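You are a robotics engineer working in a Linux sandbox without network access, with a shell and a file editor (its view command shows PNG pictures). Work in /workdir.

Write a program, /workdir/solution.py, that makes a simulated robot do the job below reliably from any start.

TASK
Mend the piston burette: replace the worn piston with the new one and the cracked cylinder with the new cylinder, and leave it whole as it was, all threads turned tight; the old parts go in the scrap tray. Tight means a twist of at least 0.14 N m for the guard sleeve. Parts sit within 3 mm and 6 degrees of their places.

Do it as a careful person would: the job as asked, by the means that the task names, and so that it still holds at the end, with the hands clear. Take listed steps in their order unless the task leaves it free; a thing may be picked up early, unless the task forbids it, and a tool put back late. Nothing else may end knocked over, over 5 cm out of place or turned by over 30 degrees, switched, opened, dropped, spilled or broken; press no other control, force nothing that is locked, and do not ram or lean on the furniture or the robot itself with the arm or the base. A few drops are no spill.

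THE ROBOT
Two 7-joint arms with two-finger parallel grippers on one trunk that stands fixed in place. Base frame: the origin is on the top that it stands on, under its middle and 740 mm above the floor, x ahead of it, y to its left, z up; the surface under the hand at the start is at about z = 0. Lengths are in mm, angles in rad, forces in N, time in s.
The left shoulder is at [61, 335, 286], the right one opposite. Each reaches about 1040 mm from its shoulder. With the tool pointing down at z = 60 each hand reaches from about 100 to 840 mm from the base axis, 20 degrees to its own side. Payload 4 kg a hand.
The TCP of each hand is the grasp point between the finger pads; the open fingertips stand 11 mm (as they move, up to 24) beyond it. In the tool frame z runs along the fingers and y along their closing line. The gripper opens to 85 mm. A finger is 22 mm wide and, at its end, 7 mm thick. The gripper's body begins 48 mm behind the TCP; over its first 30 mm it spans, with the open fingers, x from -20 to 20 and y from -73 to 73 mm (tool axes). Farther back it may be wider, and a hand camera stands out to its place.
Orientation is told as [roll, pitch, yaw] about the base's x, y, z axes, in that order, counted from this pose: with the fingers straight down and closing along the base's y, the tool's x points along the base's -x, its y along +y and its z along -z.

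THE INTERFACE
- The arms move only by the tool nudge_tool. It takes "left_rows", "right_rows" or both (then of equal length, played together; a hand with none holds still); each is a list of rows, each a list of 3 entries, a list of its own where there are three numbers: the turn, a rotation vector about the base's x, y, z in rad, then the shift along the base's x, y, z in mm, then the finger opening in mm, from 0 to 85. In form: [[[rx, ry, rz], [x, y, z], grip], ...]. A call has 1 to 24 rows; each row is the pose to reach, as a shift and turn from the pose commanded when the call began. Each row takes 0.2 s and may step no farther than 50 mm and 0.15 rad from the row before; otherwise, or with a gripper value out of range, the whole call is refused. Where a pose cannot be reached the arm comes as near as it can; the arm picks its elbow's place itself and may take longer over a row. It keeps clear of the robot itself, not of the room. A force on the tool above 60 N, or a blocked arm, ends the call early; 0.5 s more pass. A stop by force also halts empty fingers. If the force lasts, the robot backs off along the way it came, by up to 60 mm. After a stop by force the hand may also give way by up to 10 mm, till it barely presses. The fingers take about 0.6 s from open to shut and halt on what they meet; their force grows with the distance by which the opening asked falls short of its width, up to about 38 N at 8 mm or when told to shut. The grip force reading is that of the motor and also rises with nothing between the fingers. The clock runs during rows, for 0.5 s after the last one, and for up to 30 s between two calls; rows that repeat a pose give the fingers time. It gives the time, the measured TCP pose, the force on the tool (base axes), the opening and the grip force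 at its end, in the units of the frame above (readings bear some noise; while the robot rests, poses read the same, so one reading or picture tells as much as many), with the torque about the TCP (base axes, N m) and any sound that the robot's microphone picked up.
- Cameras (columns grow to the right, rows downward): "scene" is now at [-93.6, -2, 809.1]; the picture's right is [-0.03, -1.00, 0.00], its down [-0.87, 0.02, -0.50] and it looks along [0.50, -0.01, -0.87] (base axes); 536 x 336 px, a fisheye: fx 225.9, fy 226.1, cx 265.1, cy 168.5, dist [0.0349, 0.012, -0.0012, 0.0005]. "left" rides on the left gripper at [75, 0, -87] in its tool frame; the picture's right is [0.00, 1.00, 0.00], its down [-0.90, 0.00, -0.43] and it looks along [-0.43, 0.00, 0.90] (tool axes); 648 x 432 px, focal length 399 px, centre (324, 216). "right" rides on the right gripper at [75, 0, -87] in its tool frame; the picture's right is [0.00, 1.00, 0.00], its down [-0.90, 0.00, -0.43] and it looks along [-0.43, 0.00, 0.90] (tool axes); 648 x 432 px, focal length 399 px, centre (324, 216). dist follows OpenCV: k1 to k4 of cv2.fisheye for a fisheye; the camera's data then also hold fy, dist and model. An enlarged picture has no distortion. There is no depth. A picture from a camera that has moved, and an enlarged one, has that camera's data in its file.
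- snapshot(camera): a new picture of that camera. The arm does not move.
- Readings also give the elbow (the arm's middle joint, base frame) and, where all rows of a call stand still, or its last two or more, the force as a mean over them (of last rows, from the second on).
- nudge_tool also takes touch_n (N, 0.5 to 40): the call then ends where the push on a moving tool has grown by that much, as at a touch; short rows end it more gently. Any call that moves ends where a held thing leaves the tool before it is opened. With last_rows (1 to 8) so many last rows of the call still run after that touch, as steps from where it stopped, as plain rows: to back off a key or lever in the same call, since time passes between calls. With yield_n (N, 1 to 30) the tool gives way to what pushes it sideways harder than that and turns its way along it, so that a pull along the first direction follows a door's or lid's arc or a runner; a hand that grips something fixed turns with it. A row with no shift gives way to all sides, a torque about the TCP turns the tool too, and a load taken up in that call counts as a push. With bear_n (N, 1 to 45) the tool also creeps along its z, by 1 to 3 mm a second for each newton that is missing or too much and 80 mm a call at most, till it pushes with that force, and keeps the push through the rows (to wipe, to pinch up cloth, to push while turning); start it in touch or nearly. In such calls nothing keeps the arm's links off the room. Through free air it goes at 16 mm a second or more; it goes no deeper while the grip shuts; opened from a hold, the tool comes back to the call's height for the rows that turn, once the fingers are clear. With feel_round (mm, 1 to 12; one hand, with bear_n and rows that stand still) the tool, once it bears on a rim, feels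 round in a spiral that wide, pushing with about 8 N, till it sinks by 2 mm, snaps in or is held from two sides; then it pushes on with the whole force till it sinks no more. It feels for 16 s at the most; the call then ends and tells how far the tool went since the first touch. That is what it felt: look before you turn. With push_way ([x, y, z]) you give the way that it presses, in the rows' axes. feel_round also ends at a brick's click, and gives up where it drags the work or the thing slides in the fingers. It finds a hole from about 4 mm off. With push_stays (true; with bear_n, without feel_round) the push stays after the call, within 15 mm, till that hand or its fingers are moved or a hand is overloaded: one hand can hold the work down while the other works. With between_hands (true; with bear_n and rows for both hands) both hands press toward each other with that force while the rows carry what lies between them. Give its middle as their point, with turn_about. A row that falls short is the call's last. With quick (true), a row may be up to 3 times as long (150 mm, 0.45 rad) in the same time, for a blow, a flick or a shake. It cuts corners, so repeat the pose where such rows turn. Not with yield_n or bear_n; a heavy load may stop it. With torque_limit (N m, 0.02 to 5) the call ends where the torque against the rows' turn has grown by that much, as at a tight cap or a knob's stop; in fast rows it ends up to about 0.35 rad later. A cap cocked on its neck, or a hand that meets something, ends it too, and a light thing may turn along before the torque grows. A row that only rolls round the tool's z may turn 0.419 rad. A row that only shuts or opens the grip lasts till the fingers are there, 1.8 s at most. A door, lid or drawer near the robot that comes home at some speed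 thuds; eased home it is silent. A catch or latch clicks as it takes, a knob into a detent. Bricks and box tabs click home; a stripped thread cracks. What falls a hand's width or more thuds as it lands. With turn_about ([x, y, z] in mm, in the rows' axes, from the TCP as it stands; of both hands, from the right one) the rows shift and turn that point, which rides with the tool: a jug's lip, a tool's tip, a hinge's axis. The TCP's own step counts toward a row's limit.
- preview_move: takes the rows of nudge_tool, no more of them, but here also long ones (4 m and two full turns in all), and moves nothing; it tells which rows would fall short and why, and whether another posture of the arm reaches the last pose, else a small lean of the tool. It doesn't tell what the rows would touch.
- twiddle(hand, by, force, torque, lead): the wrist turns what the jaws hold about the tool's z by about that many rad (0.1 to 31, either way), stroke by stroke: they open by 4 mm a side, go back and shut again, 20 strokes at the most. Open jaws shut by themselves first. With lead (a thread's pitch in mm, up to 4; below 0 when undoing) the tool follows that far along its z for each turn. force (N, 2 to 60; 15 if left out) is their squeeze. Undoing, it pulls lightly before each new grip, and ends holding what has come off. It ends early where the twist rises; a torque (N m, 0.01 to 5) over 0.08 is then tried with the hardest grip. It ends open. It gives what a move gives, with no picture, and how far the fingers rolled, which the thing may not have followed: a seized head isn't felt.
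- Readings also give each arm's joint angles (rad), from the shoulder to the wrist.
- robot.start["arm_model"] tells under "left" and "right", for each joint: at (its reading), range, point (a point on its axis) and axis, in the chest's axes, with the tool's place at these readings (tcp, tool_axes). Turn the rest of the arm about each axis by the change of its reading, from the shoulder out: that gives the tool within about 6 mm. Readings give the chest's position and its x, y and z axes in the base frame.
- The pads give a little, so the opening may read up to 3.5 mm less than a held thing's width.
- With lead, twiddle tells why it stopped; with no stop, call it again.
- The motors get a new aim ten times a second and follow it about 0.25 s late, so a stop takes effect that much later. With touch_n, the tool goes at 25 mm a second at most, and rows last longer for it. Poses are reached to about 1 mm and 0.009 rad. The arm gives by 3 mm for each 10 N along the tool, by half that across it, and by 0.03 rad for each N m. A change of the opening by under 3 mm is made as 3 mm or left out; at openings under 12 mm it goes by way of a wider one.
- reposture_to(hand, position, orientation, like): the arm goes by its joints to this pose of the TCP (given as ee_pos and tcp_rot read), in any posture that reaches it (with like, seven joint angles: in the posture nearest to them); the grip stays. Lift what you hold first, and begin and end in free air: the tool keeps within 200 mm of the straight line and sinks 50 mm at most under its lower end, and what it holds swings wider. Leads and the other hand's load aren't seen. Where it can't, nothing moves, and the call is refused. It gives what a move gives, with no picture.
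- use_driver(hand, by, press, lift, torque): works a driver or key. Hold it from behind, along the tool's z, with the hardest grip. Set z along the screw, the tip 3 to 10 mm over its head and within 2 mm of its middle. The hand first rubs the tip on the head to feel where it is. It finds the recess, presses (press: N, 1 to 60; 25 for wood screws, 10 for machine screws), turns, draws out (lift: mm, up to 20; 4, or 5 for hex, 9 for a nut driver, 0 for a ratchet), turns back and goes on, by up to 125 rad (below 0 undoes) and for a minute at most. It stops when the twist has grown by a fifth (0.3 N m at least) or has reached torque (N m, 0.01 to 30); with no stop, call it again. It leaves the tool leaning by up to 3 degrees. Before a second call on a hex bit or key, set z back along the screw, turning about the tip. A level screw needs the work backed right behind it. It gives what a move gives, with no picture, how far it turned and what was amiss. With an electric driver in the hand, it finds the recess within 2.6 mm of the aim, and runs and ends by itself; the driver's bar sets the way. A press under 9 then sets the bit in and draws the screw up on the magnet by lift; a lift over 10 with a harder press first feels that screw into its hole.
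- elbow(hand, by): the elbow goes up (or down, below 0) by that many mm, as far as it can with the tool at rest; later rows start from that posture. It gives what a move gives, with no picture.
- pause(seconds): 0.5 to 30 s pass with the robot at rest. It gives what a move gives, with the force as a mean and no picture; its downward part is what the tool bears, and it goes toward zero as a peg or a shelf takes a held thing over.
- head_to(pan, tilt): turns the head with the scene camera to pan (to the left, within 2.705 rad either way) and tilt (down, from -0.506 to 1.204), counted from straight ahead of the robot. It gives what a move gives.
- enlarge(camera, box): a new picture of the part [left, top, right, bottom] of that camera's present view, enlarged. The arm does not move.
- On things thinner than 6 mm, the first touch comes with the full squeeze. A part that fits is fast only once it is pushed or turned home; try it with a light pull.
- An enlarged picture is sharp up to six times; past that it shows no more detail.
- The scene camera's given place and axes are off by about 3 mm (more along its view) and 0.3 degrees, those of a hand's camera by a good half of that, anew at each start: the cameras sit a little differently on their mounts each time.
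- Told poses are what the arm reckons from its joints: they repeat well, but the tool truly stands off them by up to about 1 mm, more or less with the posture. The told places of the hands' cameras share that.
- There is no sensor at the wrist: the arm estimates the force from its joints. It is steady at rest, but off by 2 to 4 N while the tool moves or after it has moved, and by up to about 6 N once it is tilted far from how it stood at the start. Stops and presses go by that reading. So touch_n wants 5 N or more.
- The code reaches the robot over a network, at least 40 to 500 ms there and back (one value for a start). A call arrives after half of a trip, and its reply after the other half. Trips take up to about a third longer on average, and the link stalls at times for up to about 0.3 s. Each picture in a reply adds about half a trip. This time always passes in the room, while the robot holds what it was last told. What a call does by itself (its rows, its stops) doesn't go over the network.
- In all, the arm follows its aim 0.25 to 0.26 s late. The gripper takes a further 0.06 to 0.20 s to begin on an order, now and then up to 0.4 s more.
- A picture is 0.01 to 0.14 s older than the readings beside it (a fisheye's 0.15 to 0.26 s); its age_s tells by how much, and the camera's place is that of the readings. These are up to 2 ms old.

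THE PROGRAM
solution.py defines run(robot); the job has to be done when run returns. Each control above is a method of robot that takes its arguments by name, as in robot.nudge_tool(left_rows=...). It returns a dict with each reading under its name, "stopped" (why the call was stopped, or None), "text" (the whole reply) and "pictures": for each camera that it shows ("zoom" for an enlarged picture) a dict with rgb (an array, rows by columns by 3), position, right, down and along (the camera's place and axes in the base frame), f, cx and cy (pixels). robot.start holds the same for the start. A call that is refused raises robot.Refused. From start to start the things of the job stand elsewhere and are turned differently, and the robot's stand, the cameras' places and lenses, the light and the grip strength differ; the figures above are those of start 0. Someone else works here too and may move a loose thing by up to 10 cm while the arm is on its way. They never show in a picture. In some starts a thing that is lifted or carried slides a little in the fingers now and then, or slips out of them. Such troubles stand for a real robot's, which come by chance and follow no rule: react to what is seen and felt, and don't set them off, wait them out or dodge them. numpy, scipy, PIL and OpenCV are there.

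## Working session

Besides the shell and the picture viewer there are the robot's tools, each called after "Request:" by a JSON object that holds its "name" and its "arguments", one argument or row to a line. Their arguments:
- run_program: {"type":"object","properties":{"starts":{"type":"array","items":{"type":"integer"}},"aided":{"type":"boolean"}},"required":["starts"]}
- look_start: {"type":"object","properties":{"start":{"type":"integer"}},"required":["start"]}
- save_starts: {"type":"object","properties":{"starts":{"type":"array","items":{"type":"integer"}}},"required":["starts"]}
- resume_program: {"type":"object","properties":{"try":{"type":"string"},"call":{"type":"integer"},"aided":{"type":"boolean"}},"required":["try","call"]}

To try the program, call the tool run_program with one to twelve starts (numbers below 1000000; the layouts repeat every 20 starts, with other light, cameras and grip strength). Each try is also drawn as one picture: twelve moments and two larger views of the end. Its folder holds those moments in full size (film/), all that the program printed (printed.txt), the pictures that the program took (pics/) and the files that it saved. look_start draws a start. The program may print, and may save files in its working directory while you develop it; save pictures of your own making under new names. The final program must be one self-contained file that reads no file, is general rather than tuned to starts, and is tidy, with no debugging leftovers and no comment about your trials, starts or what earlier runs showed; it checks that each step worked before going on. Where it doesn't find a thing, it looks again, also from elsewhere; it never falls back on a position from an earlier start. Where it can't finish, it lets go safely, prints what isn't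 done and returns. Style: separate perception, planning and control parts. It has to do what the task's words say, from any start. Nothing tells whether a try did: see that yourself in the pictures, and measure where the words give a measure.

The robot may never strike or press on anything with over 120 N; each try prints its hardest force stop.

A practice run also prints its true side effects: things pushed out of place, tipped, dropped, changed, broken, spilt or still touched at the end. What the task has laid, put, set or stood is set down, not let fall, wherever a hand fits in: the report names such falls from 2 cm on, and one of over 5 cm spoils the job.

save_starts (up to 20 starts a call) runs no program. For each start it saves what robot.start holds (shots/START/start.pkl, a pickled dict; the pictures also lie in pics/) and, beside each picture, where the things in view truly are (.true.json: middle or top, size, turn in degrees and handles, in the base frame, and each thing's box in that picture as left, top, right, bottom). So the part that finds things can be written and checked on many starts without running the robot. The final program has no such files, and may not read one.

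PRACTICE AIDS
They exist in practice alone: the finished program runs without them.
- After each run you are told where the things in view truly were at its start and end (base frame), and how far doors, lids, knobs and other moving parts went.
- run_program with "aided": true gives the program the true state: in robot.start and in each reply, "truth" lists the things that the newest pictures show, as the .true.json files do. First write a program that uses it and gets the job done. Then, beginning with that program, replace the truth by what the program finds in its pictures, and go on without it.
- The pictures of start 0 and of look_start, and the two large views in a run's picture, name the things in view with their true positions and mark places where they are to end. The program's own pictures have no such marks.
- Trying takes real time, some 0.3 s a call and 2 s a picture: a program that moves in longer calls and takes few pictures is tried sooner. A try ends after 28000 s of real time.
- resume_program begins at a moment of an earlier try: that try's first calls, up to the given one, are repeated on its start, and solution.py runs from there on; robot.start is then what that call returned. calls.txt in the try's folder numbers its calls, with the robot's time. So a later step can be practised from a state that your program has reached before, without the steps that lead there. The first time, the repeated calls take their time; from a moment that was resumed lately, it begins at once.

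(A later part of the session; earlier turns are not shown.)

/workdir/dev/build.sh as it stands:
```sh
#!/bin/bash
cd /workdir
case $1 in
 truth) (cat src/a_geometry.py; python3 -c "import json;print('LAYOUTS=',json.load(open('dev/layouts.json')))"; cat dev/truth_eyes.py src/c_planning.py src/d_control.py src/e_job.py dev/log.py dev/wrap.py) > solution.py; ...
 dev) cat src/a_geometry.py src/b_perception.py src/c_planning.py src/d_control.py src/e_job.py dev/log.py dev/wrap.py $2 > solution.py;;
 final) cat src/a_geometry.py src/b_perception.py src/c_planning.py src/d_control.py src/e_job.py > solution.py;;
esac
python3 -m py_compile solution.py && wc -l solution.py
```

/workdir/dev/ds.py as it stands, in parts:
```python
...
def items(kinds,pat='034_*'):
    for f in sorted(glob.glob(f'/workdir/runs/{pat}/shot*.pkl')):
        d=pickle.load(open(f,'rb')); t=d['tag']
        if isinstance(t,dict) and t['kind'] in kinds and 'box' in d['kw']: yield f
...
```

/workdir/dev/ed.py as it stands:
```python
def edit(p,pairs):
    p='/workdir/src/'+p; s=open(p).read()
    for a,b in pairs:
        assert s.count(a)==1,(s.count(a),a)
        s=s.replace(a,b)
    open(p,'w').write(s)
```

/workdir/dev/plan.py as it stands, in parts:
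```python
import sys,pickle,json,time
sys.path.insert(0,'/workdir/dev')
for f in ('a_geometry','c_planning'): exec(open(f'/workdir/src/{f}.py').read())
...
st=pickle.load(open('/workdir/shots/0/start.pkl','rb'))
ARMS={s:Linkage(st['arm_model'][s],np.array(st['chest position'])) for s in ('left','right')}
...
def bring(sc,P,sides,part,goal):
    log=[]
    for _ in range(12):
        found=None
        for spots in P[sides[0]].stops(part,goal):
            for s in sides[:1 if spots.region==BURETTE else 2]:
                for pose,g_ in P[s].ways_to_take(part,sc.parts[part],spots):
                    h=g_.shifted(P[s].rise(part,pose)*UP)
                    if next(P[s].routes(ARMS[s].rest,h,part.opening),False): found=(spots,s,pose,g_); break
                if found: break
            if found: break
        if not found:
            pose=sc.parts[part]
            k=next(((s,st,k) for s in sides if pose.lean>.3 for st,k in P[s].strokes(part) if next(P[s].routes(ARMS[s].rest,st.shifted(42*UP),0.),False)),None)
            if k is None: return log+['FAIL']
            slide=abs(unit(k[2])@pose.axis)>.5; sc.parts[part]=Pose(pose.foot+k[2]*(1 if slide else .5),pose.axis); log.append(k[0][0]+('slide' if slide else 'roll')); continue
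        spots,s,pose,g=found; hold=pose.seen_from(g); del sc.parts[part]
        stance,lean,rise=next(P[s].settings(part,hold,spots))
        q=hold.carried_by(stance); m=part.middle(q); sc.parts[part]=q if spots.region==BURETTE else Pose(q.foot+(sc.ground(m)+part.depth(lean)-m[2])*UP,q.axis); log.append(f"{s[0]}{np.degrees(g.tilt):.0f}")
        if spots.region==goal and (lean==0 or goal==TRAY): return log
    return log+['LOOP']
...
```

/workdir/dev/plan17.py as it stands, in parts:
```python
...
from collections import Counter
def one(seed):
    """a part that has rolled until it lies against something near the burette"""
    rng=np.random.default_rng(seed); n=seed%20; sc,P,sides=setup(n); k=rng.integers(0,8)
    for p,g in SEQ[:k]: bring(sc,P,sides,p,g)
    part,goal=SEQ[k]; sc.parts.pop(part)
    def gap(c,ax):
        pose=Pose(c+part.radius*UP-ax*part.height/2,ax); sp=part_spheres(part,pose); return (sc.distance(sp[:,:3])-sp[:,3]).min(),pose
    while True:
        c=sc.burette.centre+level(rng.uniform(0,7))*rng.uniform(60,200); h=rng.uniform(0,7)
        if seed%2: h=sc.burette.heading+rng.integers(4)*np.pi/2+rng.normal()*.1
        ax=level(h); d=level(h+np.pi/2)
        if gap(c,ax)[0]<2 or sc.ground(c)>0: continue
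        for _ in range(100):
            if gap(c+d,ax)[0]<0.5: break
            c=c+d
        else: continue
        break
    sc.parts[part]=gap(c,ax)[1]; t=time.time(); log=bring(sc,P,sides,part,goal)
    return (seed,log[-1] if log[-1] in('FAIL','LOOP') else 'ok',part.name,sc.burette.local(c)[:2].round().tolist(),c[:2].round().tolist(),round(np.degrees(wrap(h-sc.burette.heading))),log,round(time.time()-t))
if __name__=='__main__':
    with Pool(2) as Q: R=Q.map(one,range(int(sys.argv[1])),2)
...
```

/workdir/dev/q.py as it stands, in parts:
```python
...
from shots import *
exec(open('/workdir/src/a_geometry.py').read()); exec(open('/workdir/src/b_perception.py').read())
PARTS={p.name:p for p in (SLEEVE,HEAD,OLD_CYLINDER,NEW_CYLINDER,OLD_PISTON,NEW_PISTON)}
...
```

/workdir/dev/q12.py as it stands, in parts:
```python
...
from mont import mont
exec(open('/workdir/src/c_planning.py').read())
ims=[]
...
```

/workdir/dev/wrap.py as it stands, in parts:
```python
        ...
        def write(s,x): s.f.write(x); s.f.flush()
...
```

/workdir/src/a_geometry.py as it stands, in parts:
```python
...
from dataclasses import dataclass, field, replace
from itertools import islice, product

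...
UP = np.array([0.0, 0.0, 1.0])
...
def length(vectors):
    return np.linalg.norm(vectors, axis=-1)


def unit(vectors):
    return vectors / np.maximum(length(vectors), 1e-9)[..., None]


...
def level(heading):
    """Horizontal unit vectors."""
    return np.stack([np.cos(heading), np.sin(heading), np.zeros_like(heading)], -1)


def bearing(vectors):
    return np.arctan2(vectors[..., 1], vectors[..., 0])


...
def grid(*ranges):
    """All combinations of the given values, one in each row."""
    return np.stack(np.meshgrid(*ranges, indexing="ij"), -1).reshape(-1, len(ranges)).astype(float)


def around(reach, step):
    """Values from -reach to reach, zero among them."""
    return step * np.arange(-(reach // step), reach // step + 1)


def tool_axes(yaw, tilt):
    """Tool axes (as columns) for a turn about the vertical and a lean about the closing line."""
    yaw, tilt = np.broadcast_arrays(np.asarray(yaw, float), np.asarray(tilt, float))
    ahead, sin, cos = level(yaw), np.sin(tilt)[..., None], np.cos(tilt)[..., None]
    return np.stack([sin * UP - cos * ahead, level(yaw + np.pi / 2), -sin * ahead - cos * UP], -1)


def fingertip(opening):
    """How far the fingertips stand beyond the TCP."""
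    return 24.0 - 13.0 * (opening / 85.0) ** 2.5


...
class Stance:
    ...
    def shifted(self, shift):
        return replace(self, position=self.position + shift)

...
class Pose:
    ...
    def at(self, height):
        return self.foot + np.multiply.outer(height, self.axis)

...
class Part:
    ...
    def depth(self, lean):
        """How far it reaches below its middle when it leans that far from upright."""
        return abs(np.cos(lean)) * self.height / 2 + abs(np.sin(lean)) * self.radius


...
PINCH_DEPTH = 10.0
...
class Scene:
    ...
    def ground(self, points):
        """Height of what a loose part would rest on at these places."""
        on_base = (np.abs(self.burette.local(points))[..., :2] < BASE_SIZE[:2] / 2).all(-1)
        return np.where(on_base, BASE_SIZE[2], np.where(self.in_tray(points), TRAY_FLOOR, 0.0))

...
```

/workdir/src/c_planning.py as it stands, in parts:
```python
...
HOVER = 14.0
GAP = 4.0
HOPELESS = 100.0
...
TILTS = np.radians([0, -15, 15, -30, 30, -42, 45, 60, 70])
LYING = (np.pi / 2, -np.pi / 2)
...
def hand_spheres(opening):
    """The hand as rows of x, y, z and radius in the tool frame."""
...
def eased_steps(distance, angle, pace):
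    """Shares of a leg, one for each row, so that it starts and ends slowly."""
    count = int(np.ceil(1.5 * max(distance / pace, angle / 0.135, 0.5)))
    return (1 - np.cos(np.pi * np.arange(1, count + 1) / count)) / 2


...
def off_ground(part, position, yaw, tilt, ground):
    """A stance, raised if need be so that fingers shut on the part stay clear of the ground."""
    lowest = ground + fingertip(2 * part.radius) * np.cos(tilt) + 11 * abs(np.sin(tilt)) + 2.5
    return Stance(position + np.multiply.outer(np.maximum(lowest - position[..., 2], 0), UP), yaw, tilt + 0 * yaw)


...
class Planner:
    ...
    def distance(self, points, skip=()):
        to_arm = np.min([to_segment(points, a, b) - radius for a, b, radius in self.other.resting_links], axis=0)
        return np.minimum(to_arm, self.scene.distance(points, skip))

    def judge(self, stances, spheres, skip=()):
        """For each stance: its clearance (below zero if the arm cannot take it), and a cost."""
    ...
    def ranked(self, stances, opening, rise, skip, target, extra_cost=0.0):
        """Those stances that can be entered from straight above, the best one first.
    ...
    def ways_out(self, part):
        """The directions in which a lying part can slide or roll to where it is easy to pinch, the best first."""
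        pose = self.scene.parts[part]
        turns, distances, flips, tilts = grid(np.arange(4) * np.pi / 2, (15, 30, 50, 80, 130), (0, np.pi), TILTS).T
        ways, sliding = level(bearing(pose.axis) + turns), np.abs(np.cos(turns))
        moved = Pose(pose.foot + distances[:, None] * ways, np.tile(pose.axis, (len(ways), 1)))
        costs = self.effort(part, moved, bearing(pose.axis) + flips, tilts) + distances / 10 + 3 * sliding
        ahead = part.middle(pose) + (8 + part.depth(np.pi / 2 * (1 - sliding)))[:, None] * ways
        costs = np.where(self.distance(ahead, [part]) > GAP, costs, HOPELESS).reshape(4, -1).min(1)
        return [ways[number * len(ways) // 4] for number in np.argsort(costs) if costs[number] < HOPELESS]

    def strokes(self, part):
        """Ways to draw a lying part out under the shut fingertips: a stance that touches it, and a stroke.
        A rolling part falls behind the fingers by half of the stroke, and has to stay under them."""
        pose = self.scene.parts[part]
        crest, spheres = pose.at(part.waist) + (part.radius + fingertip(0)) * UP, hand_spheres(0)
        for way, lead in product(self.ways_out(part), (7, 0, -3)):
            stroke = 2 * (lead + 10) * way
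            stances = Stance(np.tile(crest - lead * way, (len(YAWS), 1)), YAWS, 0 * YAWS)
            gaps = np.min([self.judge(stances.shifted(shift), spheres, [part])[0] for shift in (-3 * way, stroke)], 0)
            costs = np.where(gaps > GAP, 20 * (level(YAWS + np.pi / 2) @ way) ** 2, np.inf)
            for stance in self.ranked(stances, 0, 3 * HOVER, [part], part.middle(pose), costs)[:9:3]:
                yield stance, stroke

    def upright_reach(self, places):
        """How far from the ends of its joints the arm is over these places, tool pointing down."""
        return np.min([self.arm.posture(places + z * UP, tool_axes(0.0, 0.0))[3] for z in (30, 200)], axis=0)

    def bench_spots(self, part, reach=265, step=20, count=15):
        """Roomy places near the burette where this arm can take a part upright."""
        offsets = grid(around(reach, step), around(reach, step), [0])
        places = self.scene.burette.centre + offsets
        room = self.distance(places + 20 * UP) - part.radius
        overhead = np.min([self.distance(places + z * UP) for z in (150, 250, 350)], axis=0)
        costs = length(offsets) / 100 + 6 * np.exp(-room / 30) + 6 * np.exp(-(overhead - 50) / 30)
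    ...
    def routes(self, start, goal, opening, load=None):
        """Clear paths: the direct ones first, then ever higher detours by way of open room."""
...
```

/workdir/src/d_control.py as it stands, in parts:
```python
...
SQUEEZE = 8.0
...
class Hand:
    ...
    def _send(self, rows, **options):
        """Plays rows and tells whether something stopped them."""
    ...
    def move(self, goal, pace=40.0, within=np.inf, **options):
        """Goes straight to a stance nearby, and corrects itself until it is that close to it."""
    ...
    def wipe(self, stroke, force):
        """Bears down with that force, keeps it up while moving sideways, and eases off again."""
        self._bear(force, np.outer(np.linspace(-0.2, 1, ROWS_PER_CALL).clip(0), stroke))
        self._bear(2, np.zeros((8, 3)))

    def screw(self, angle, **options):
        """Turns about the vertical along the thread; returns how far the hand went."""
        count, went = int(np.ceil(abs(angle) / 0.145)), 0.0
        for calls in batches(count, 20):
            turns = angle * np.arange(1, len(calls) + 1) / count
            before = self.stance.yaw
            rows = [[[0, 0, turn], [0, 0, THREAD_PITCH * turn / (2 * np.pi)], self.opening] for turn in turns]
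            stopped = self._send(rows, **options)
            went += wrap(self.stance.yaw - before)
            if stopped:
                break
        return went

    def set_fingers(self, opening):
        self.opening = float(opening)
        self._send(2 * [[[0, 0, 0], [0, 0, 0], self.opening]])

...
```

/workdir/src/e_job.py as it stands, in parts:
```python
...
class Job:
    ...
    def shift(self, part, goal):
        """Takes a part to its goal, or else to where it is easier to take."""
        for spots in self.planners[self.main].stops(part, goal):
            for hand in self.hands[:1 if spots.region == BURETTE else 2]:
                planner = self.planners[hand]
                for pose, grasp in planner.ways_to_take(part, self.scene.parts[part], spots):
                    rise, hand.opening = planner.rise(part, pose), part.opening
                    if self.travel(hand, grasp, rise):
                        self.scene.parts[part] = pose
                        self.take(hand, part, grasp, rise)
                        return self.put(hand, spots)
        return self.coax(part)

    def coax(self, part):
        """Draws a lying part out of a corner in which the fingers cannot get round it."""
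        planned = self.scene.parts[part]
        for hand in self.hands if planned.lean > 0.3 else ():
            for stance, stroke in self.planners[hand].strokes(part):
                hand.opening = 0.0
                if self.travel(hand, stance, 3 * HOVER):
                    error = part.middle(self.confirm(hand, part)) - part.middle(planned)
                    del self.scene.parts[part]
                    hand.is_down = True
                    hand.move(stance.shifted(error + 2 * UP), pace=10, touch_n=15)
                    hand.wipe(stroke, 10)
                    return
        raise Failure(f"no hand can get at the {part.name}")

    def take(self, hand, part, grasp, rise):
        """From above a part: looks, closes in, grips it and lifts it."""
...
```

```bash
cd /workdir/dev; cp -r ../src ../src_bak5; cat > /tmp/e7.py <<'E'
import sys; sys.path.insert(0,'/workdir/dev')
from ed import edit
edit('c_planning.py',[
('''        """The directions in which a lying part can slide or roll to where it is easy to pinch, the best first."""''',
 '''        """The shifts by which a lying part can slide or roll to where it is easy to pinch, the best first."""'''),
('''        ahead = part.middle(pose) + (8 + part.depth(np.pi / 2 * (1 - sliding)))[:, None] * ways
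        costs = np.where(self.distance(ahead, [part]) > GAP, costs, HOPELESS).reshape(4, -1).min(1)
        return [ways[number * len(ways) // 4] for number in np.argsort(costs) if costs[number] < HOPELESS]

    def strokes(self, part):
        """Ways to draw a lying part out under the shut fingertips: a stance that touches it, and a stroke.
        A rolling part falls behind the fingers by half of the stroke, and has to stay under them."""
        pose = self.scene.parts[part]
        crest, spheres = pose.at(part.waist) + (part.radius + fingertip(0)) * UP, hand_spheres(0)
        for way, lead in product(self.ways_out(part), (7, 0, -3)):
            stroke = 2 * (lead + 10) * way
''','''        ahead = part.middle(pose) + (8 + part.depth(np.pi / 2 * (1 - sliding)))[:, None] * ways
        costs = np.where(self.distance(ahead, [part]) > GAP, costs, HOPELESS)
        best = sorted(costs.reshape(4, -1).argmin(1) + np.arange(4) * len(ways) // 4, key=costs.__getitem__)
        return [distances[number] * ways[number] for number in best if costs[number] < HOPELESS]

    def drags(self, part):
        """Ways to slide a lying part out by its two ends: the opening, a stance round it, and a stroke."""
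        pose, opening = self.scene.parts[part], part.height + 14
        middle, fits = part.middle(pose), opening <= 85 and abs(pose.axis[2]) < 0.2
        yaws, tilts, offsets = grid(bearing(pose.axis) + np.array(LYING), TILTS[:7], around(9, 3)).T
        points = middle + offsets[:, None] * level(yaws) - PINCH_DEPTH * tool_axes(yaws, tilts)[..., 2]
        stances = off_ground(part, points, yaws, tilts, self.scene.ground(middle))
        for stroke in self.ways_out(part) if fits else ():
            gaps = np.min([self.judge(stances.shifted(share * stroke), hand_spheres(opening), [part])[0]
                           for share in np.linspace(0.2, 1, 5)], axis=0)
            costs = np.where(gaps > GAP, np.abs(offsets) + 10 * np.abs(tilts), np.inf)
            for stance in self.ranked(stances, opening, 3 * HOVER, [part], middle, costs)[:9:3]:
                yield opening, stance, stroke

    def wipes(self, part):
        """Ways to draw a lying part out under the shut fingertips, given like the drags.
        A rolling part falls behind the fingers by half of the stroke, and has to stay under them."""
        pose = self.scene.parts[part]
        crest, spheres = pose.at(part.waist) + (part.radius + fingertip(0)) * UP, hand_spheres(0)
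        for way, lead in product(map(unit, self.ways_out(part)), (7, 0, -3)):
            stroke = 2 * (lead + 10) * way
'''),
('''                yield stance, stroke

    def upright_reach''','''                yield 0.0, stance, stroke

    def upright_reach'''),
])
edit('d_control.py',[
('''    def screw(self, angle, **options):''','''    def drag(self, width, stroke):
        """Shuts the fingers on a thing of that width, slides it sideways, and lets it go."""
        opening = self.opening
        self.set_fingers(width - SQUEEZE)
        shifts = np.outer(eased_steps(length(stroke), 0.0, 10.0), stroke) + 1.5 * UP
        self._send([[[0, 0, 0], shift, self.opening] for shift in shifts.tolist()], touch_n=15)
        self.set_fingers(opening)

    def screw(self, angle, **options):'''),
])
edit('e_job.py',[
('''            for stance, stroke in self.planners[hand].strokes(part):
                hand.opening = 0.0
''','''            planner = self.planners[hand]
            for opening, stance, stroke in chain(planner.drags(part), planner.wipes(part)):
                hand.opening = opening
'''),
('''                    hand.move(stance.shifted(error + 2 * UP), pace=10, touch_n=15)
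                    hand.wipe(stroke, 10)
''','''                    hand.move(stance.shifted(error + 2 * UP), pace=10, touch_n=15)
                    if opening > 0:
                        hand.drag(part.height, stroke)
                    else:
                        hand.wipe(stroke, 10)
'''),
])
edit('a_geometry.py',[("from itertools import islice, product","from itertools import chain, islice, product")])
s=open('/workdir/dev/plan.py').read()
s=s.replace("k=next(((s,st,k) for s in sides if pose.lean>.3 for st,k in P[s].strokes(part) if next(P[s].routes(ARMS[s].rest,st.shifted(42*UP),0.),False)),None)",
"k=next(((s,st,k,o) for s in sides if pose.lean>.3 for o,st,k in chain(P[s].drags(part),P[s].wipes(part)) if next(P[s].routes(ARMS[s].rest,st.shifted(42*UP),o),False)),None)")
s=s.replace("slide=abs(unit(k[2])@pose.axis)>.5;","slide=k[3]>0 or abs(unit(k[2])@pose.axis)>.5;").replace("('slide' if slide else 'roll')","('drag' if k[3] else 'slide' if slide else 'roll')")
open('/workdir/dev/plan.py','w').write(s)
E
python3 /tmp/e7.py; timeout 570 python3 plan17.py 80
```

```text
Counter({'ok': 66, 'FAIL': 14}) Counter({3: 23, 2: 20, 4: 11, 6: 5, 1: 4, 5: 3}) max t 42
(2, 'FAIL', 'valve head', [-216.0, -135.0], [23.0, 266.0], 127, ['FAIL'], 1)
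(6, 'FAIL', 'worn piston', [-171.0, -170.0], [38.0, 271.0], 139, ['FAIL'], 1)
(9, 'FAIL', 'worn piston', [-71.0, -54.0], [204.0, 121.0], -83, ['FAIL'], 1)
(10, 'FAIL', 'valve head', [-205.0, -32.0], [126.0, 355.0], 150, ['FAIL'], 1)
(12, 'FAIL', 'new piston', [-33.0, 69.0], [327.0, 83.0], 162, ['FAIL'], 1)
(33, 'FAIL', 'guard sleeve', [-10.0, -87.0], [71.0, 210.0], -7, ['FAIL'], 1)
(40, 'FAIL', 'new piston', [83.0, -120.0], [88.0, -83.0], -118, ['FAIL'], 2)
(51, 'FAIL', 'worn piston', [-71.0, -53.0], [155.0, 221.0], -92, ['FAIL'], 1)
(53, 'FAIL', 'valve head', [106.0, 81.0], [239.0, 94.0], -7, ['FAIL'], 1)
(57, 'FAIL', 'guard sleeve', [99.0, -131.0], [77.0, 51.0], -175, ['FAIL'], 20)
(63, 'FAIL', 'worn piston', [-53.0, 66.0], [274.0, 153.0], -173, ['FAIL'], 1)
(64, 'FAIL', 'new piston', [-29.0, -69.0], [521.0, -111.0], 14, ['FAIL'], 2)
(69, 'FAIL', 'guard sleeve', [90.0, -182.0], [76.0, -40.0], 171, ['FAIL'], 2)
(78, 'FAIL', 'new cylinder', [-39.0, -137.0], [71.0, 39.0], -118, ['FAIL'], 2)
```

```bash
cd /workdir/dev; sed -i 's/TILTS\[:7\], around(9, 3)).T/TILTS[:7], around(12, 3)).T/' ../src/c_planning.py; python3 - <<'E'
s=open('plan17.py').read()
s=s.replace("t=time.time(); log=bring","t=time.time()\n    if DEBUG: return sc,P,sides,part\n    log=bring").replace("def one(seed):","def one(seed,DEBUG=False):")
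open('plan17.py','w').write(s)
E
cat > plan18.py <<'E'
from plan17 import *
for seed in (9,12,51,63,64,53,40,78):
    sc,P,sides,part=one(seed,True); p=P[sides[0]]; pose=sc.parts[part]; m=part.middle(pose)
    near={q.name[:9]:round(float(length((q.middle(a)-m)[:2]))) for q,a in sc.parts.items() if q!=part and length((q.middle(a)-m)[:2])<110}
    yaws,tilts,offsets=grid(bearing(pose.axis)+np.array(LYING),TILTS[:7],around(12,3)).T
    st=off_ground(part,m+offsets[:,None]*level(yaws)-PINCH_DEPTH*tool_axes(yaws,tilts)[...,2],yaws,tilts,0.)
    print(seed,part.name,near,'ways',np.round(p.ways_out(part))[:,:2].tolist() if p.ways_out(part) else [],'gap',[P[s].judge(st,hand_spheres(part.height+16),[part])[0].max().round(1) for s in sides],[len(list(P[s].drags(part))) for s in sides])
E
python3 plan18.py
```

```text
9 worn piston {'new pisto': 59} ways [[-15.0, 129.0], [-50.0, -6.0]] gap [np.float64(12.9), np.float64(6.8)] [0, 0]
12 new piston {} ways [[48.0, -16.0], [16.0, 48.0]] gap [np.float64(5.0), np.float64(5.0)] [2, 1]
51 worn piston {} ways [[-50.0, 2.0], [2.0, 50.0]] gap [np.float64(5.0), np.float64(-1.0)] [0, 0]
63 worn piston {'guard sle': 87} ways [[-4.0, 30.0]] gap [np.float64(6.2), np.float64(-1.0)] [0, 0]
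64 new piston {} ways [[-78.0, -19.0], [12.0, -49.0], [126.0, 30.0]] gap [np.float64(6.7), np.float64(4.1)] [2, 2]
53 valve head {'guard sle': 41} ways [[-50.0, 6.0], [-15.0, -129.0]] gap [np.float64(8.3), np.float64(-1.0)] [0, 0]
40 new piston {'guard sle': 42} ways [[-60.0, -115.0]] gap [np.float64(-1.0), np.float64(-1.0)] [0, 0]
78 new cylinder {} ways [[37.0, 71.0]] gap [np.float64(-1.0), np.float64(10.1)] [0, 0]
```

```bash
cd /workdir; dev/build.sh dev dev/probe.py; awk 'length>120{print FILENAME": "FNR": "length}' src/*.py
```

```text
1882 solution.py
```

Request:
{"name": "run_program", "arguments": {
  "starts": [94],
  "aided": true
}}

```text
start 94: the program ran to its end; ended at 586 s after 304 calls; force stops 0; side effects: none; picture: runs/049_start94/film.png
truly, at the start (base frame, mm): new cylinder middle [226.0, 225.0, 35.0], turned -118.0 degrees; guard sleeve middle [208.0, 0.0, 92.0], turned -90.0 degrees; scrap top [218.0, -250.0, 4.0], turned -90.0 degrees; burette leaflet middle [498.0, -70.0, 133.0], turned -91.0 degrees; scrap tray middle [218.0, -250.0, 14.0], turned -90.0 degrees
truly, at the end (base frame, mm): valve head middle [208.0, 0.0, 125.0], turned -101.0 degrees; guard sleeve middle [208.0, 0.0, 92.0], turned 147.0 degrees; cracked cylinder middle [216.0, -224.0, 39.0], turned -80.0 degrees; scrap top [218.0, -250.0, 4.0], turned -90.0 degrees
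The burette is mended. cpu 34
```

```bash
cd /workdir; ls dev | tr '\n' ' '; tail -25 runs/039_start64/solution.py; grep "calibrate" runs/048_start94/log.txt | cut -c1-150
```

```text
_x.py build.sh data_run.py ds.py ed.py end.py index.pkl index.py inject.py layouts.json lg.sh lib0.py log.py mkres.sh mont.py moves.py ortho.py p1.py p2.py p3.py plan.py plan10.py plan11.py plan12.py plan13.py plan14.py plan15.py plan16.py plan17.py plan18.py plan2.py plan3.py plan4.py plan5.py plan6.py plan7.py plan8.py plan9.py probe.py prof_run.py pull.py q.py q1.py q10.py q11.py q12.py q13.py q14.py q15.py q16.py q17.py q18.py q19.py q1b.py q1c.py q1d.py q1e.py q1f.py q2.py q20.py q21.py q3.py q4.py q5.py q6.py q7.py q8.py q9.py res.py sc.py shots.py t1.py t2.py t3.py t4.py tray.py truth_eyes.py v1.py v2.py v3.py v4.py v5.py v6.py wrap.py         m=s.lenses[hand].mount.copy(); r=cal(s,hand,views,seat); t=tr(s,SLEEVE); d=s.lenses[hand].mount-m
        print('  EYE calibrate',hand.side,'delta',d.round(1),'shift',r.round(1),'axis',(seat.foot+r).round(1),t and t['centre'],'res',[(f+ax@d-seat.foot-r).round(1).tolist() for f,e,ax in views])
        return r
    Eyes.calibrate=c
np.set_printoptions(suppress=True)
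_wrap_eyes()

def _run(robot):
    robot.start['pictures']={s:robot.snapshot(camera=s)['pictures'][s] for s in ('left','right')}
    job=Job(robot); job.eyes._turn_head(0.0)
    pl=lambda k:Place(at_height(LAY.get(k,dict(p=[800,-32]))['p'],0),np.radians(LAY.get(k,dict(yaw=0))['yaw']))
    sc=job.scene=Scene(pl('guard sleeve'),pl('scrap tray'),pl('burette leaflet'),TRUNK+[p for a in job.arms.values() for p in a.column])
    if sc.burette.local(sc.leaflet.centre)[1]<0: sc.burette=replace(sc.burette,heading=sc.burette.heading+np.pi)
    for h,o in (job.hands,job.hands[::-1]): job.planners[h]=Planner(sc,job.arms[h],job.arms[o])
    job.hands.sort(key=lambda h:-job.planners[h].upright_reach(sc.burette.centre)); job.main=job.hands[0]
    parts={p.name:p for p in OUTLINES}; job.handled=set(parts.values()); job.screwed_on=False
    for n,p in parts.items():
        c=KNOWN.get(n) or robot.truth.get(n,{}).get('centre')
        if c is not None and n!=LOST: sc.parts[p]=Pose(np.array(c,float)-p.height/2*UP)
    print({p.name:q.foot.round().tolist() for p,q in sc.parts.items()})
    job.last_places[parts[LOST]]=np.array([*AT,0.])
    for name,step in job.steps[STEP:STEP+1]+job.steps[-1:]:
        try: step()
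        except (Failure,Setback) as t: print('Stopped',t); job.withdraw(); return
    print('OK')
  EYE calibrate left delta [ 1.1  1.9 -0.4] shift [-5.5  2.1  0. ] axis [208.1   0.2  47. ] [208.0, 0.0, 92.0] res [[0.2, 0.2, 0.8], [-0.2, 0.1, -0.5]
```

```bash
cd /workdir; cat dev/mkres.sh; head -5 dev/res.py | cut -c1-200
```

```text
#!/bin/bash
# usage: mkres.sh START STEP 'part name' x y  'extra python'
cd /workdir
(python3 -c "import json;print('LAY=',json.load(open('dev/layouts.json'))[str($1%20)]);print('STEP=$2; LOST=\"$3\"; AT=($4,$5); KNOWN=${6:-dict()}')"; cat dev/probe.py dev/res.py) > dev/_x.py; dev/build.sh dev dev/_x.py

def _run(robot):
    robot.start['pictures']={s:robot.snapshot(camera=s)['pictures'][s] for s in ('left','right')}
    job=Job(robot); job.eyes._turn_head(0.0)
    pl=lambda k:Place(at_height(LAY.get(k,dict(p=[800,-32]))['p'],0),np.radians(LAY.get(k,dict(yaw=0))['yaw']))
```

```bash
cd /workdir; dev/mkres.sh 94 7 'new piston' 261 35 "{'worn piston':[215,-275,17],'new cylinder':[226,225,35],'valve head':[88,-140,18],'guard sleeve':[328,-100,45],'cracked cylinder':[214,-222,39]}"
```

```text
1901 solution.py  File "<string>", line 1
    import json;print('LAY=',json.load(open('dev/layouts.json'))[str(94%20)]);print('STEP=7; LOST="new piston"; AT=(261,35); KNOWN={'worn piston':[215,-275,17],'new cylinder':[226,225,35],'valve head':[88,-140,18],'guard sleeve':[328,-100,45],'cracked cylinder':[214,-222,39]}')
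                                                                                    ^^^^^^^^^^^^^^^^^^^^^^^^^^^^^^^^^^^^^^^^^^^^^^^^^^^^^
SyntaxError: invalid syntax. Perhaps you forgot a comma?
```

Request:
{"name": "resume_program", "arguments": {
  "try": "048_start94",
  "call": 163,
  "aided": true
}}

```text
start 94: the program crashed; ended at 334 s after 4 calls; force stops 0; side effects: none; picture: runs/050_start94/film.png
truly, at the start (base frame, mm): new cylinder middle [226.0, 225.0, 35.0], turned -118.0 degrees; guard sleeve middle [208.0, 0.0, 92.0], turned -90.0 degrees; scrap top [218.0, -250.0, 4.0], turned -90.0 degrees; burette leaflet middle [498.0, -70.0, 133.0], turned -91.0 degrees; scrap tray middle [218.0, -250.0, 14.0], turned -90.0 degrees
truly, at the end (base frame, mm): new cylinder middle [226.0, 225.0, 35.0], turned -118.0 degrees; valve head middle [88.0, -140.0, 18.0], turned -90.0 degrees; guard sleeve middle [328.0, -100.0, 45.0], turned 169.0 degrees; cracked cylinder middle [214.0, -222.0, 39.0], turned -80.0 degrees; scrap top [218.0, -250.0, 4.0], turned -90.0 degrees
 cpu 0
Traceback (most recent call last):
  File "solution.py", line 1840, in run
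    try: _run(spy)
         ~~~~^^^^^
  File "solution.py", line 1888, in _run
    sc=job.scene=Scene(pl('guard sleeve'),pl('scrap tray'),pl('burette leaflet'),TRUNK+[p for a in job.arms.values() for p in a.column])
                       ~~^^^^^^^^^^^^^^^^
  File "solution.py", line 1887, in <lambda>
    pl=lambda k:Place(at_height(LAY.get(k,dict(p=[800,-32]))['p'],0),np.radians(LAY.get(k,dict(yaw=0))['yaw']))
                                ^^^
NameError: name 'LAY' is not defined
```

```bash
cd /workdir; grep -v enlarge runs/050_start94/log.txt | sed 's/ j7.*el\[[^]]*\]//' | cut -c1-150 | head -40
```

```text
  #1 snapshot left
  #2 snapshot right
  #3 head_ r0 {'pan': 0.0, 'tilt': 1.15} t333.7 [539.8, -329.7, 600.9] [0.007, 0.899, -3.135] F[0.0, -0.7, -0.9] Mz0.01 w85.2 g0.0
  #4 snapshot scene
```

```bash
cd /workdir; dev/mkres.sh 94 7 'new piston' 261 35 '{"worn piston":[215,-275,17],"new cylinder":[226,225,35],"valve head":[88,-140,18],"guard sleeve":[328,-100,45],"cracked cylinder":[214,-222,39]}'
```

```text
1903 solution.py
```

Request:
{"name": "resume_program", "arguments": {
  "try": "048_start94",
  "call": 163,
  "aided": true
}}

```text
start 94: the program ran to its end; ended at 734 s after 314 calls; force stops 0; side effects: none; picture: runs/051_start94/film.png
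truly, at the start (base frame, mm): new cylinder middle [226.0, 225.0, 35.0], turned -118.0 degrees; guard sleeve middle [208.0, 0.0, 92.0], turned -90.0 degrees; scrap top [218.0, -250.0, 4.0], turned -90.0 degrees; burette leaflet middle [498.0, -70.0, 133.0], turned -91.0 degrees; scrap tray middle [218.0, -250.0, 14.0], turned -90.0 degrees
truly, at the end (base frame, mm): new piston middle [208.0, 0.0, 74.0], turned 34.0 degrees; new cylinder middle [226.0, 225.0, 35.0], turned -118.0 degrees; valve head middle [88.0, -140.0, 18.0], turned -90.0 degrees; guard sleeve middle [328.0, -100.0, 45.0], turned 169.0 degrees; cracked cylinder middle [214.0, -222.0, 39.0], turned -80.0 degrees; scrap top [218.0, -250.0, 4.0], turned -90.0 degrees
{'worn piston': [215.0, -275.0, 4.0], 'cracked cylinder': [214.0, -222.0, 4.0], 'new cylinder': [226.0, 225.0, 0.0], 'valve head': [88.0, -140.0, 0.0]
OK cpu 41
```

```bash
cd /workdir; grep -v enlarge runs/051_start94/log.txt | sed 's/ j7.*el\[[^]]*\]//' | cut -c1-150 | sed -n '5,30p'
```

```text
{'worn piston': [215.0, -275.0, 4.0], 'cracked cylinder': [214.0, -222.0, 4.0], 'new cylinder': [226.0, 225.0, 0.0], 'valve head': [88.0, -140.0, 0.0]
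  #6 nudge l22  t339.1 [282.5, -3.3, 218.9] [-0.002, -0.26, 2.091] F[-1.7, -2.1, 0.1] Mz0.01 w84.8 g0.1
  #7 nudge l2  t340.1 [282.9, -3.1, 219.0] [0.0, -0.26, 2.091] F[-1.7, -2.0, 0.2] Mz0.02 w84.8 g0.1
  EYE spot new piston 0.68 [274.7  31.2   9.9] [-0.11  0.99  0.  ] err [-0.3  3.2 -0.1] tilt 90 [0.7, 0.68]
  #11 nudge l17  t349.0 [286.6, 33.1, 68.1] [0.0, 0.0, -3.03] F[-0.7, -1.1, 0.1] Mz0.12 w40.4 g0.1
  EYE sight new piston 0.62 [273.3  29.3   9.9] [-0.11  0.99  0.  ] err [-1.7  1.3 -0.1] tilt 90 [0.62, 0.44]
  #13 nudge l7 {'touch_n': 15} t352.8 [285.3, 31.0, 28.2] [0.0, 0.002, -3.03] F[-0.7, -1.0, -0.8] Mz0.13 w40.4 g0.0
  #14 nudge l2  t354.3 [285.2, 31.1, 28.1] [0.0, 0.0, -3.03] F[-0.8, -1.0, -0.8] Mz0.14 w26.0 g28.8
  #15 nudge l8 {'touch_n': 15} t357.2 [334.9, 36.5, 29.6] [0.0, 0.002, -3.03] F[-0.6, -0.6, -0.2] Mz0.11 w26.0 g29.2
  #16 nudge l2  t358.4 [335.0, 36.7, 29.5] [0.0, 0.0, -3.03] F[-0.7, -0.5, 0.0] Mz0.1 w40.0 g0.0
  #17 nudge l4  t359.8 [335.3, 36.7, 75.0] [0.0, 0.002, -3.03] F[-2.0, -1.8, -0.3] Mz0.11 w40.0 g0.0
  #19 nudge l10  t362.6 [313.2, 8.7, 179.1] [-0.002, -0.262, 2.618] F[-0.6, -1.1, -0.4] Mz0.01 w40.0 g0.0
  #20 nudge l2  t364.3 [313.1, 8.9, 178.8] [-0.002, -0.262, 2.62] F[-0.6, -1.2, -0.4] Mz0.0 w84.8 g0.1
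  EYE spot new piston 0.72 [324.   38.5   9.9] [-0.14  0.99  0.  ] err [-2.   3.5 -0.1] tilt 90 [0.86, 0.72]
  #24 nudge l22  t373.9 [540.0, 330.8, 601.0] [-0.002, 0.899, -3.136] F[-1.4, -1.9, -0.3] Mz0.27 w84.8 g0.1
  #26 nudge r14  t377.6 [410.3, -103.5, 318.0] [0.003, 0.054, -2.124] F[-0.4, -1.2, -0.3] Mz0.1 w36.4 g0.0
  #27 nudge r14  t381.0 [321.9, 50.1, 70.2] [0.003, -0.525, -1.429] F[-0.5, -1.2, -0.5] Mz0.17 w36.4 g0.1
  EYE sight new piston 0.92 [326.   34.6   9.9] [-0.14  0.99  0.  ] err [ 0.  -0.4 -0.1] tilt 90 [0.92, 0.4]
  #29 nudge r1  t383.1 [324.5, 46.6, 70.7] [0.003, -0.522, -1.429] F[-0.7, -0.7, -0.1] Mz0.19 w36.4 g0.0
  #30 nudge r7 {'touch_n': 15} t385.7 [324.6, 46.5, 28.7] [-0.005, -0.522, -1.424] F[-0.2, -0.5, -0.5] Mz0.36 w36.4 g0.1
  #31 nudge r2  t386.9 [324.7, 46.7, 28.8] [-0.005, -0.522, -1.424] F[0.0, -0.4, -0.1] Mz0.35 w20.0 g28.1
  #32 nudge r4  t388.3 [324.2, 47.0, 70.9] [-0.005, -0.52, -1.424] F[-0.2, -0.8, -1.6] Mz0.15 w20.0 g28.0
  EYE grip new piston 0.72 [325.8  37.9  55.6] [-0.14  0.99  0.  ] err [-0.2  1.9  3.6] tilt 90 moved [ 0.8  0.3 -4.6] [-0. -0. -0.] 
  #35 nudge r17  t393.3 [399.4, 165.4, 125.9] [-0.004, 0.267, -2.375] F[-0.9, 0.4, -0.1] Mz-0.04 w20.0 g28.2
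  #36 nudge r17  t397.3 [473.3, 281.9, 60.8] [-0.004, 1.042, 2.965] F[-0.5, -0.5, -1.0] Mz0.1 w20.0 g28.4
  EYE grip new piston 0.55 [491.7 279.1  45.6] [ 0. -0.  1.] err [ 0.7  1.1 -4.4] tilt 0 moved [-3.3 -0.4  5.9] [-0. -0. -0.] 
```

```bash
cd /workdir && ls && wc -l src/*.py && awk 'length>120' src/*.py | head && cat dev/build.sh && grep -E "^Trying|EYE" runs/051_start94/log.txt | head -40
```

```text
__pycache__
dev
pics
runs
shots
solution.py
src
src_bak1
src_bak2
src_bak3
src_bak4
src_bak5
start0
  274 src/a_geometry.py
  493 src/b_perception.py
  383 src/c_planning.py
  223 src/d_control.py
  423 src/e_job.py
 1796 total
#!/bin/bash
cd /workdir
case $1 in
 truth) (cat src/a_geometry.py; python3 -c "import json;print('LAYOUTS=',json.load(open('dev/layouts.json')))"; cat dev/truth_eyes.py src/c_planning.py src/d_control.py src/e_job.py dev/log.py dev/wrap.py) > solution.py;;
 dev) cat src/a_geometry.py src/b_perception.py src/c_planning.py src/d_control.py src/e_job.py dev/log.py dev/wrap.py $2 > solution.py;;
 final) cat src/a_geometry.py src/b_perception.py src/c_planning.py src/d_control.py src/e_job.py > solution.py;;
esac
python3 -m py_compile solution.py && wc -l solution.py
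  EYE spot new piston 0.68 [274.7  31.2   9.9] [-0.11  0.99  0.  ] err [-0.3  3.2 -0.1] tilt 90 [0.7, 0.68]
  EYE sight new piston 0.62 [273.3  29.3   9.9] [-0.11  0.99  0.  ] err [-1.7  1.3 -0.1] tilt 90 [0.62, 0.44]
  EYE spot new piston 0.72 [324.   38.5   9.9] [-0.14  0.99  0.  ] err [-2.   3.5 -0.1] tilt 90 [0.86, 0.72]
  EYE sight new piston 0.92 [326.   34.6   9.9] [-0.14  0.99  0.  ] err [ 0.  -0.4 -0.1] tilt 90 [0.92, 0.4]
  EYE grip new piston 0.72 [325.8  37.9  55.6] [-0.14  0.99  0.  ] err [-0.2  1.9  3.6] tilt 90 moved [ 0.8  0.3 -4.6] [-0. -0. -0.] 
  EYE grip new piston 0.55 [491.7 279.1  45.6] [ 0. -0.  1.] err [ 0.7  1.1 -4.4] tilt 0 moved [-3.3 -0.4  5.9] [-0. -0. -0.] 
  EYE sight new piston 0.91 [484.4 280.5  13. ] [0. 0. 1.] err [-2.6  0.5  0. ] tilt 0 [0.91, 0.43]
  EYE sight new piston 0.84 [486.  281.2  13. ] [0. 0. 1.] err [-1.   1.2  0. ] tilt 0 [0.84, 0.37]
  EYE grip new piston 0.75 [486.1 282.7  49.7] [ 0.01 -0.01  1.  ] err [-1.9  1.7 -0.3] tilt 0 moved [-0.7 -1.3  0.7] [ 0.01 -0.    0.  ] 
  EYE grip new piston 0.77 [209.1   0.4 112.4] [0. 0. 1.] err [ 0.1  2.4 -0.6] tilt 0 moved [ 0.  -1.3 -0.3] [-0. -0. -0.] 
  EYE grip new piston 0.79 [209.4   0.7  93.4] [-0.   -0.01  1.  ] err [ 0.4  2.7 -0.6] tilt 0 moved [-0.2 -1.5 -0. ] [ 0. -0.  0.] 
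  EYE grip new piston 0.8 [209.4   1.1  93.4] [-0. -0.  1.] err [ 0.4  3.1 -0.6] tilt 0 moved [-0.1 -1.3 -0.1] [ 0. -0.  0.] 
  EYE grip new piston 0.81 [210.6   0.1  93.3] [-0. -0.  1.] err [ 0.6  2.1 -0.7] tilt 0 moved [ 0.2 -1.3  0.1] [ 0. -0.  0.] 
  EYE grip new piston 0.8 [209.5   1.3  91.4] [0. 0. 1.] err [ 0.5  2.3 -0.6] tilt 0 moved [-0.2 -1.3  0. ] [ 0. -0.  0.] 
  EYE grip new piston 0.8 [208.7   1.7  92.2] [-0.01 -0.    1.  ] err [-0.3  3.7 -0.8] tilt 0 moved [ 0.1 -1.2  0.1] [-0. -0. -0.] 
  EYE grip new piston 0.83 [207.8   0.6  92.6] [ 0. -0.  1.] err [-0.2  2.6 -0.4] tilt 0 moved [ 0.  -1.2 -0.1] [0. 0. 0.] 
  EYE grip new piston 0.81 [208.9  -0.3  93.3] [ 0. -0.  1.] err [-0.1  2.7 -0.7] tilt 0 moved [-0.1 -1.3 -0.1] [ 0. -0.  0.] 
  EYE grip new piston 0.81 [209.7   0.1  93.4] [ 0.   -0.01  1.  ] err [-0.3  3.1 -0.6] tilt 0 moved [-0.1 -1.3  0. ] [ 0. -0.  0.] 
  EYE grip new piston 0.82 [211.4  -0.6  93.6] [0. 0. 1.] err [ 0.4  2.4 -0.4] tilt 0 moved [ 0.2 -1.2 -0.1] [ 0. -0.  0.] 
  EYE grip new piston 0.81 [211.3   2.   93.9] [-0.  0.  1.] err [ 0.3  3.  -0.1] tilt 0 moved [ 0.  -1.3 -0. ] [ 0. -0.  0.] 
  EYE grip new piston 0.81 [208.9   3.1  91.3] [-0. -0.  1.] err [-0.1  3.1 -0.7] tilt 0 moved [-0.1 -1.3 -0. ] [ 0. -0.  0.] 
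  EYE sight new piston 0.82 [208.6   0.8  77.5] [0. 0. 1.] err [0.6 0.8 3.5] tilt 0 [0.82, 0.82]
  EYE sight new piston 0.77 [208.7   0.9  77.8] [0. 0. 1.] err [0.7 0.9 3.8] tilt 0 [0.77, 0.77]
  EYE grip new piston 0.68 [208.4   2.8 112.3] [ 0.   -0.01  1.  ] err [ 0.4  2.8 -0.7] tilt 0 moved [-2.3 -1.2  3.8] [ 0.01 -0.    0.  ] 
  EYE grip new piston 0.71 [209.2  -0.1 111.8] [-0.  0.  1.] err [ 0.2  1.9 -0.2] tilt 1 moved [ 0.1 -1.2 -0.1] [ 0. -0.  0.] 
  EYE grip new piston 0.72 [208.7   0.6  93.8] [ 0.01 -0.01  1.  ] err [-0.3  2.6  0.8] tilt 0 moved [-0.4 -1.2 -0. ] [0.01 0.   0.  ] 
  EYE grip new piston 0.72 [209.4  -0.4  93.8] [ 0. -0.  1.] err [ 0.4  2.6 -0.2] tilt 0 moved [-0.  -1.2  0.2] [-0. -0. -0.] 
  EYE grip new piston 0.73 [210.4   0.   93.9] [-0. -0.  1.] err [ 0.4  3.  -0.1] tilt 0 moved [ 0.2 -1.3  0. ] [ 0.01 -0.    0.  ] 
  EYE grip new piston 0.74 [209.6   1.8  92.6] [0.   0.01 1.  ] err [ 0.6  2.8 -0.4] tilt 0 moved [ 0.  -1.2  0.1] [-0. -0. -0.] 
  EYE grip new piston 0.71 [209.1   1.4  91.7] [-0. -0.  1.] err [ 0.1  2.4 -0.3] tilt 0 moved [-0.  -1.3 -0.2] [ 0. -0.  0.] 
  EYE grip new piston 0.72 [208.    1.   92.3] [ 0.01 -0.    1.  ] err [ 0.   3.  -0.7] tilt 0 moved [-0.3 -1.4 -0.1] [ 0.01 -0.    0.  ] 
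  EYE grip new piston 0.72 [209.2  -1.5  94.1] [-0.  0.  1.] err [0.2 2.5 0.1] tilt 0 moved [ 0.1 -1.3  0. ] [-0.  0. -0.] 
  EYE grip new piston 0.7 [209.8  -0.4  93.5] [ 0.01 -0.01  1.  ] err [ 0.8  2.6 -0.5] tilt 1 moved [-0.  -1.2  0.2] [0.01 0.   0.  ] 
  EYE grip new piston 0.73 [211.6   0.4  93.3] [-0. -0.  1.] err [ 0.6  2.4 -0.7] tilt 0 moved [ 0.  -1.2 -0.2] [-0. -0. -0.] 
  EYE grip new piston 0.7 [211.3   2.7  92.8] [0. 0. 1.] err [ 0.3  2.7 -0.2] tilt 0 moved [-0.2 -1.3 -0.1] [ 0. -0.  0.] 
  EYE sight new piston 0.83 [209.5   1.3  78. ] [0. 0. 1.] err [1.5 1.3 4. ] tilt 0 [0.83, 0.83]
  EYE sight new piston 0.83 [209.4   0.9  76.9] [0. 0. 1.] err [1.4 0.9 2.9] tilt 0 [0.83, 0.83]
  EYE grip new piston 0.69 [208.3   3.1 112.1] [ 0. -0.  1.] err [0.3 2.1 0.1] tilt 0 moved [-2.2 -1.3  4.1] [ 0. -0.  0.] 
  EYE grip new piston 0.71 [209.6   0.5 111.3] [0. 0. 1.] err [ 0.6  2.5 -0.7] tilt 0 moved [ 0.1 -1.3  0. ] [0. 0. 0.] 
  EYE grip new piston 0.7 [209.1   0.3  93. ] [-0.   -0.01  1.  ] err [ 0.1  2.3 -0. ] tilt 0 moved [-0.4 -1.2  0.1] [0.01 0.   0.  ] 
```

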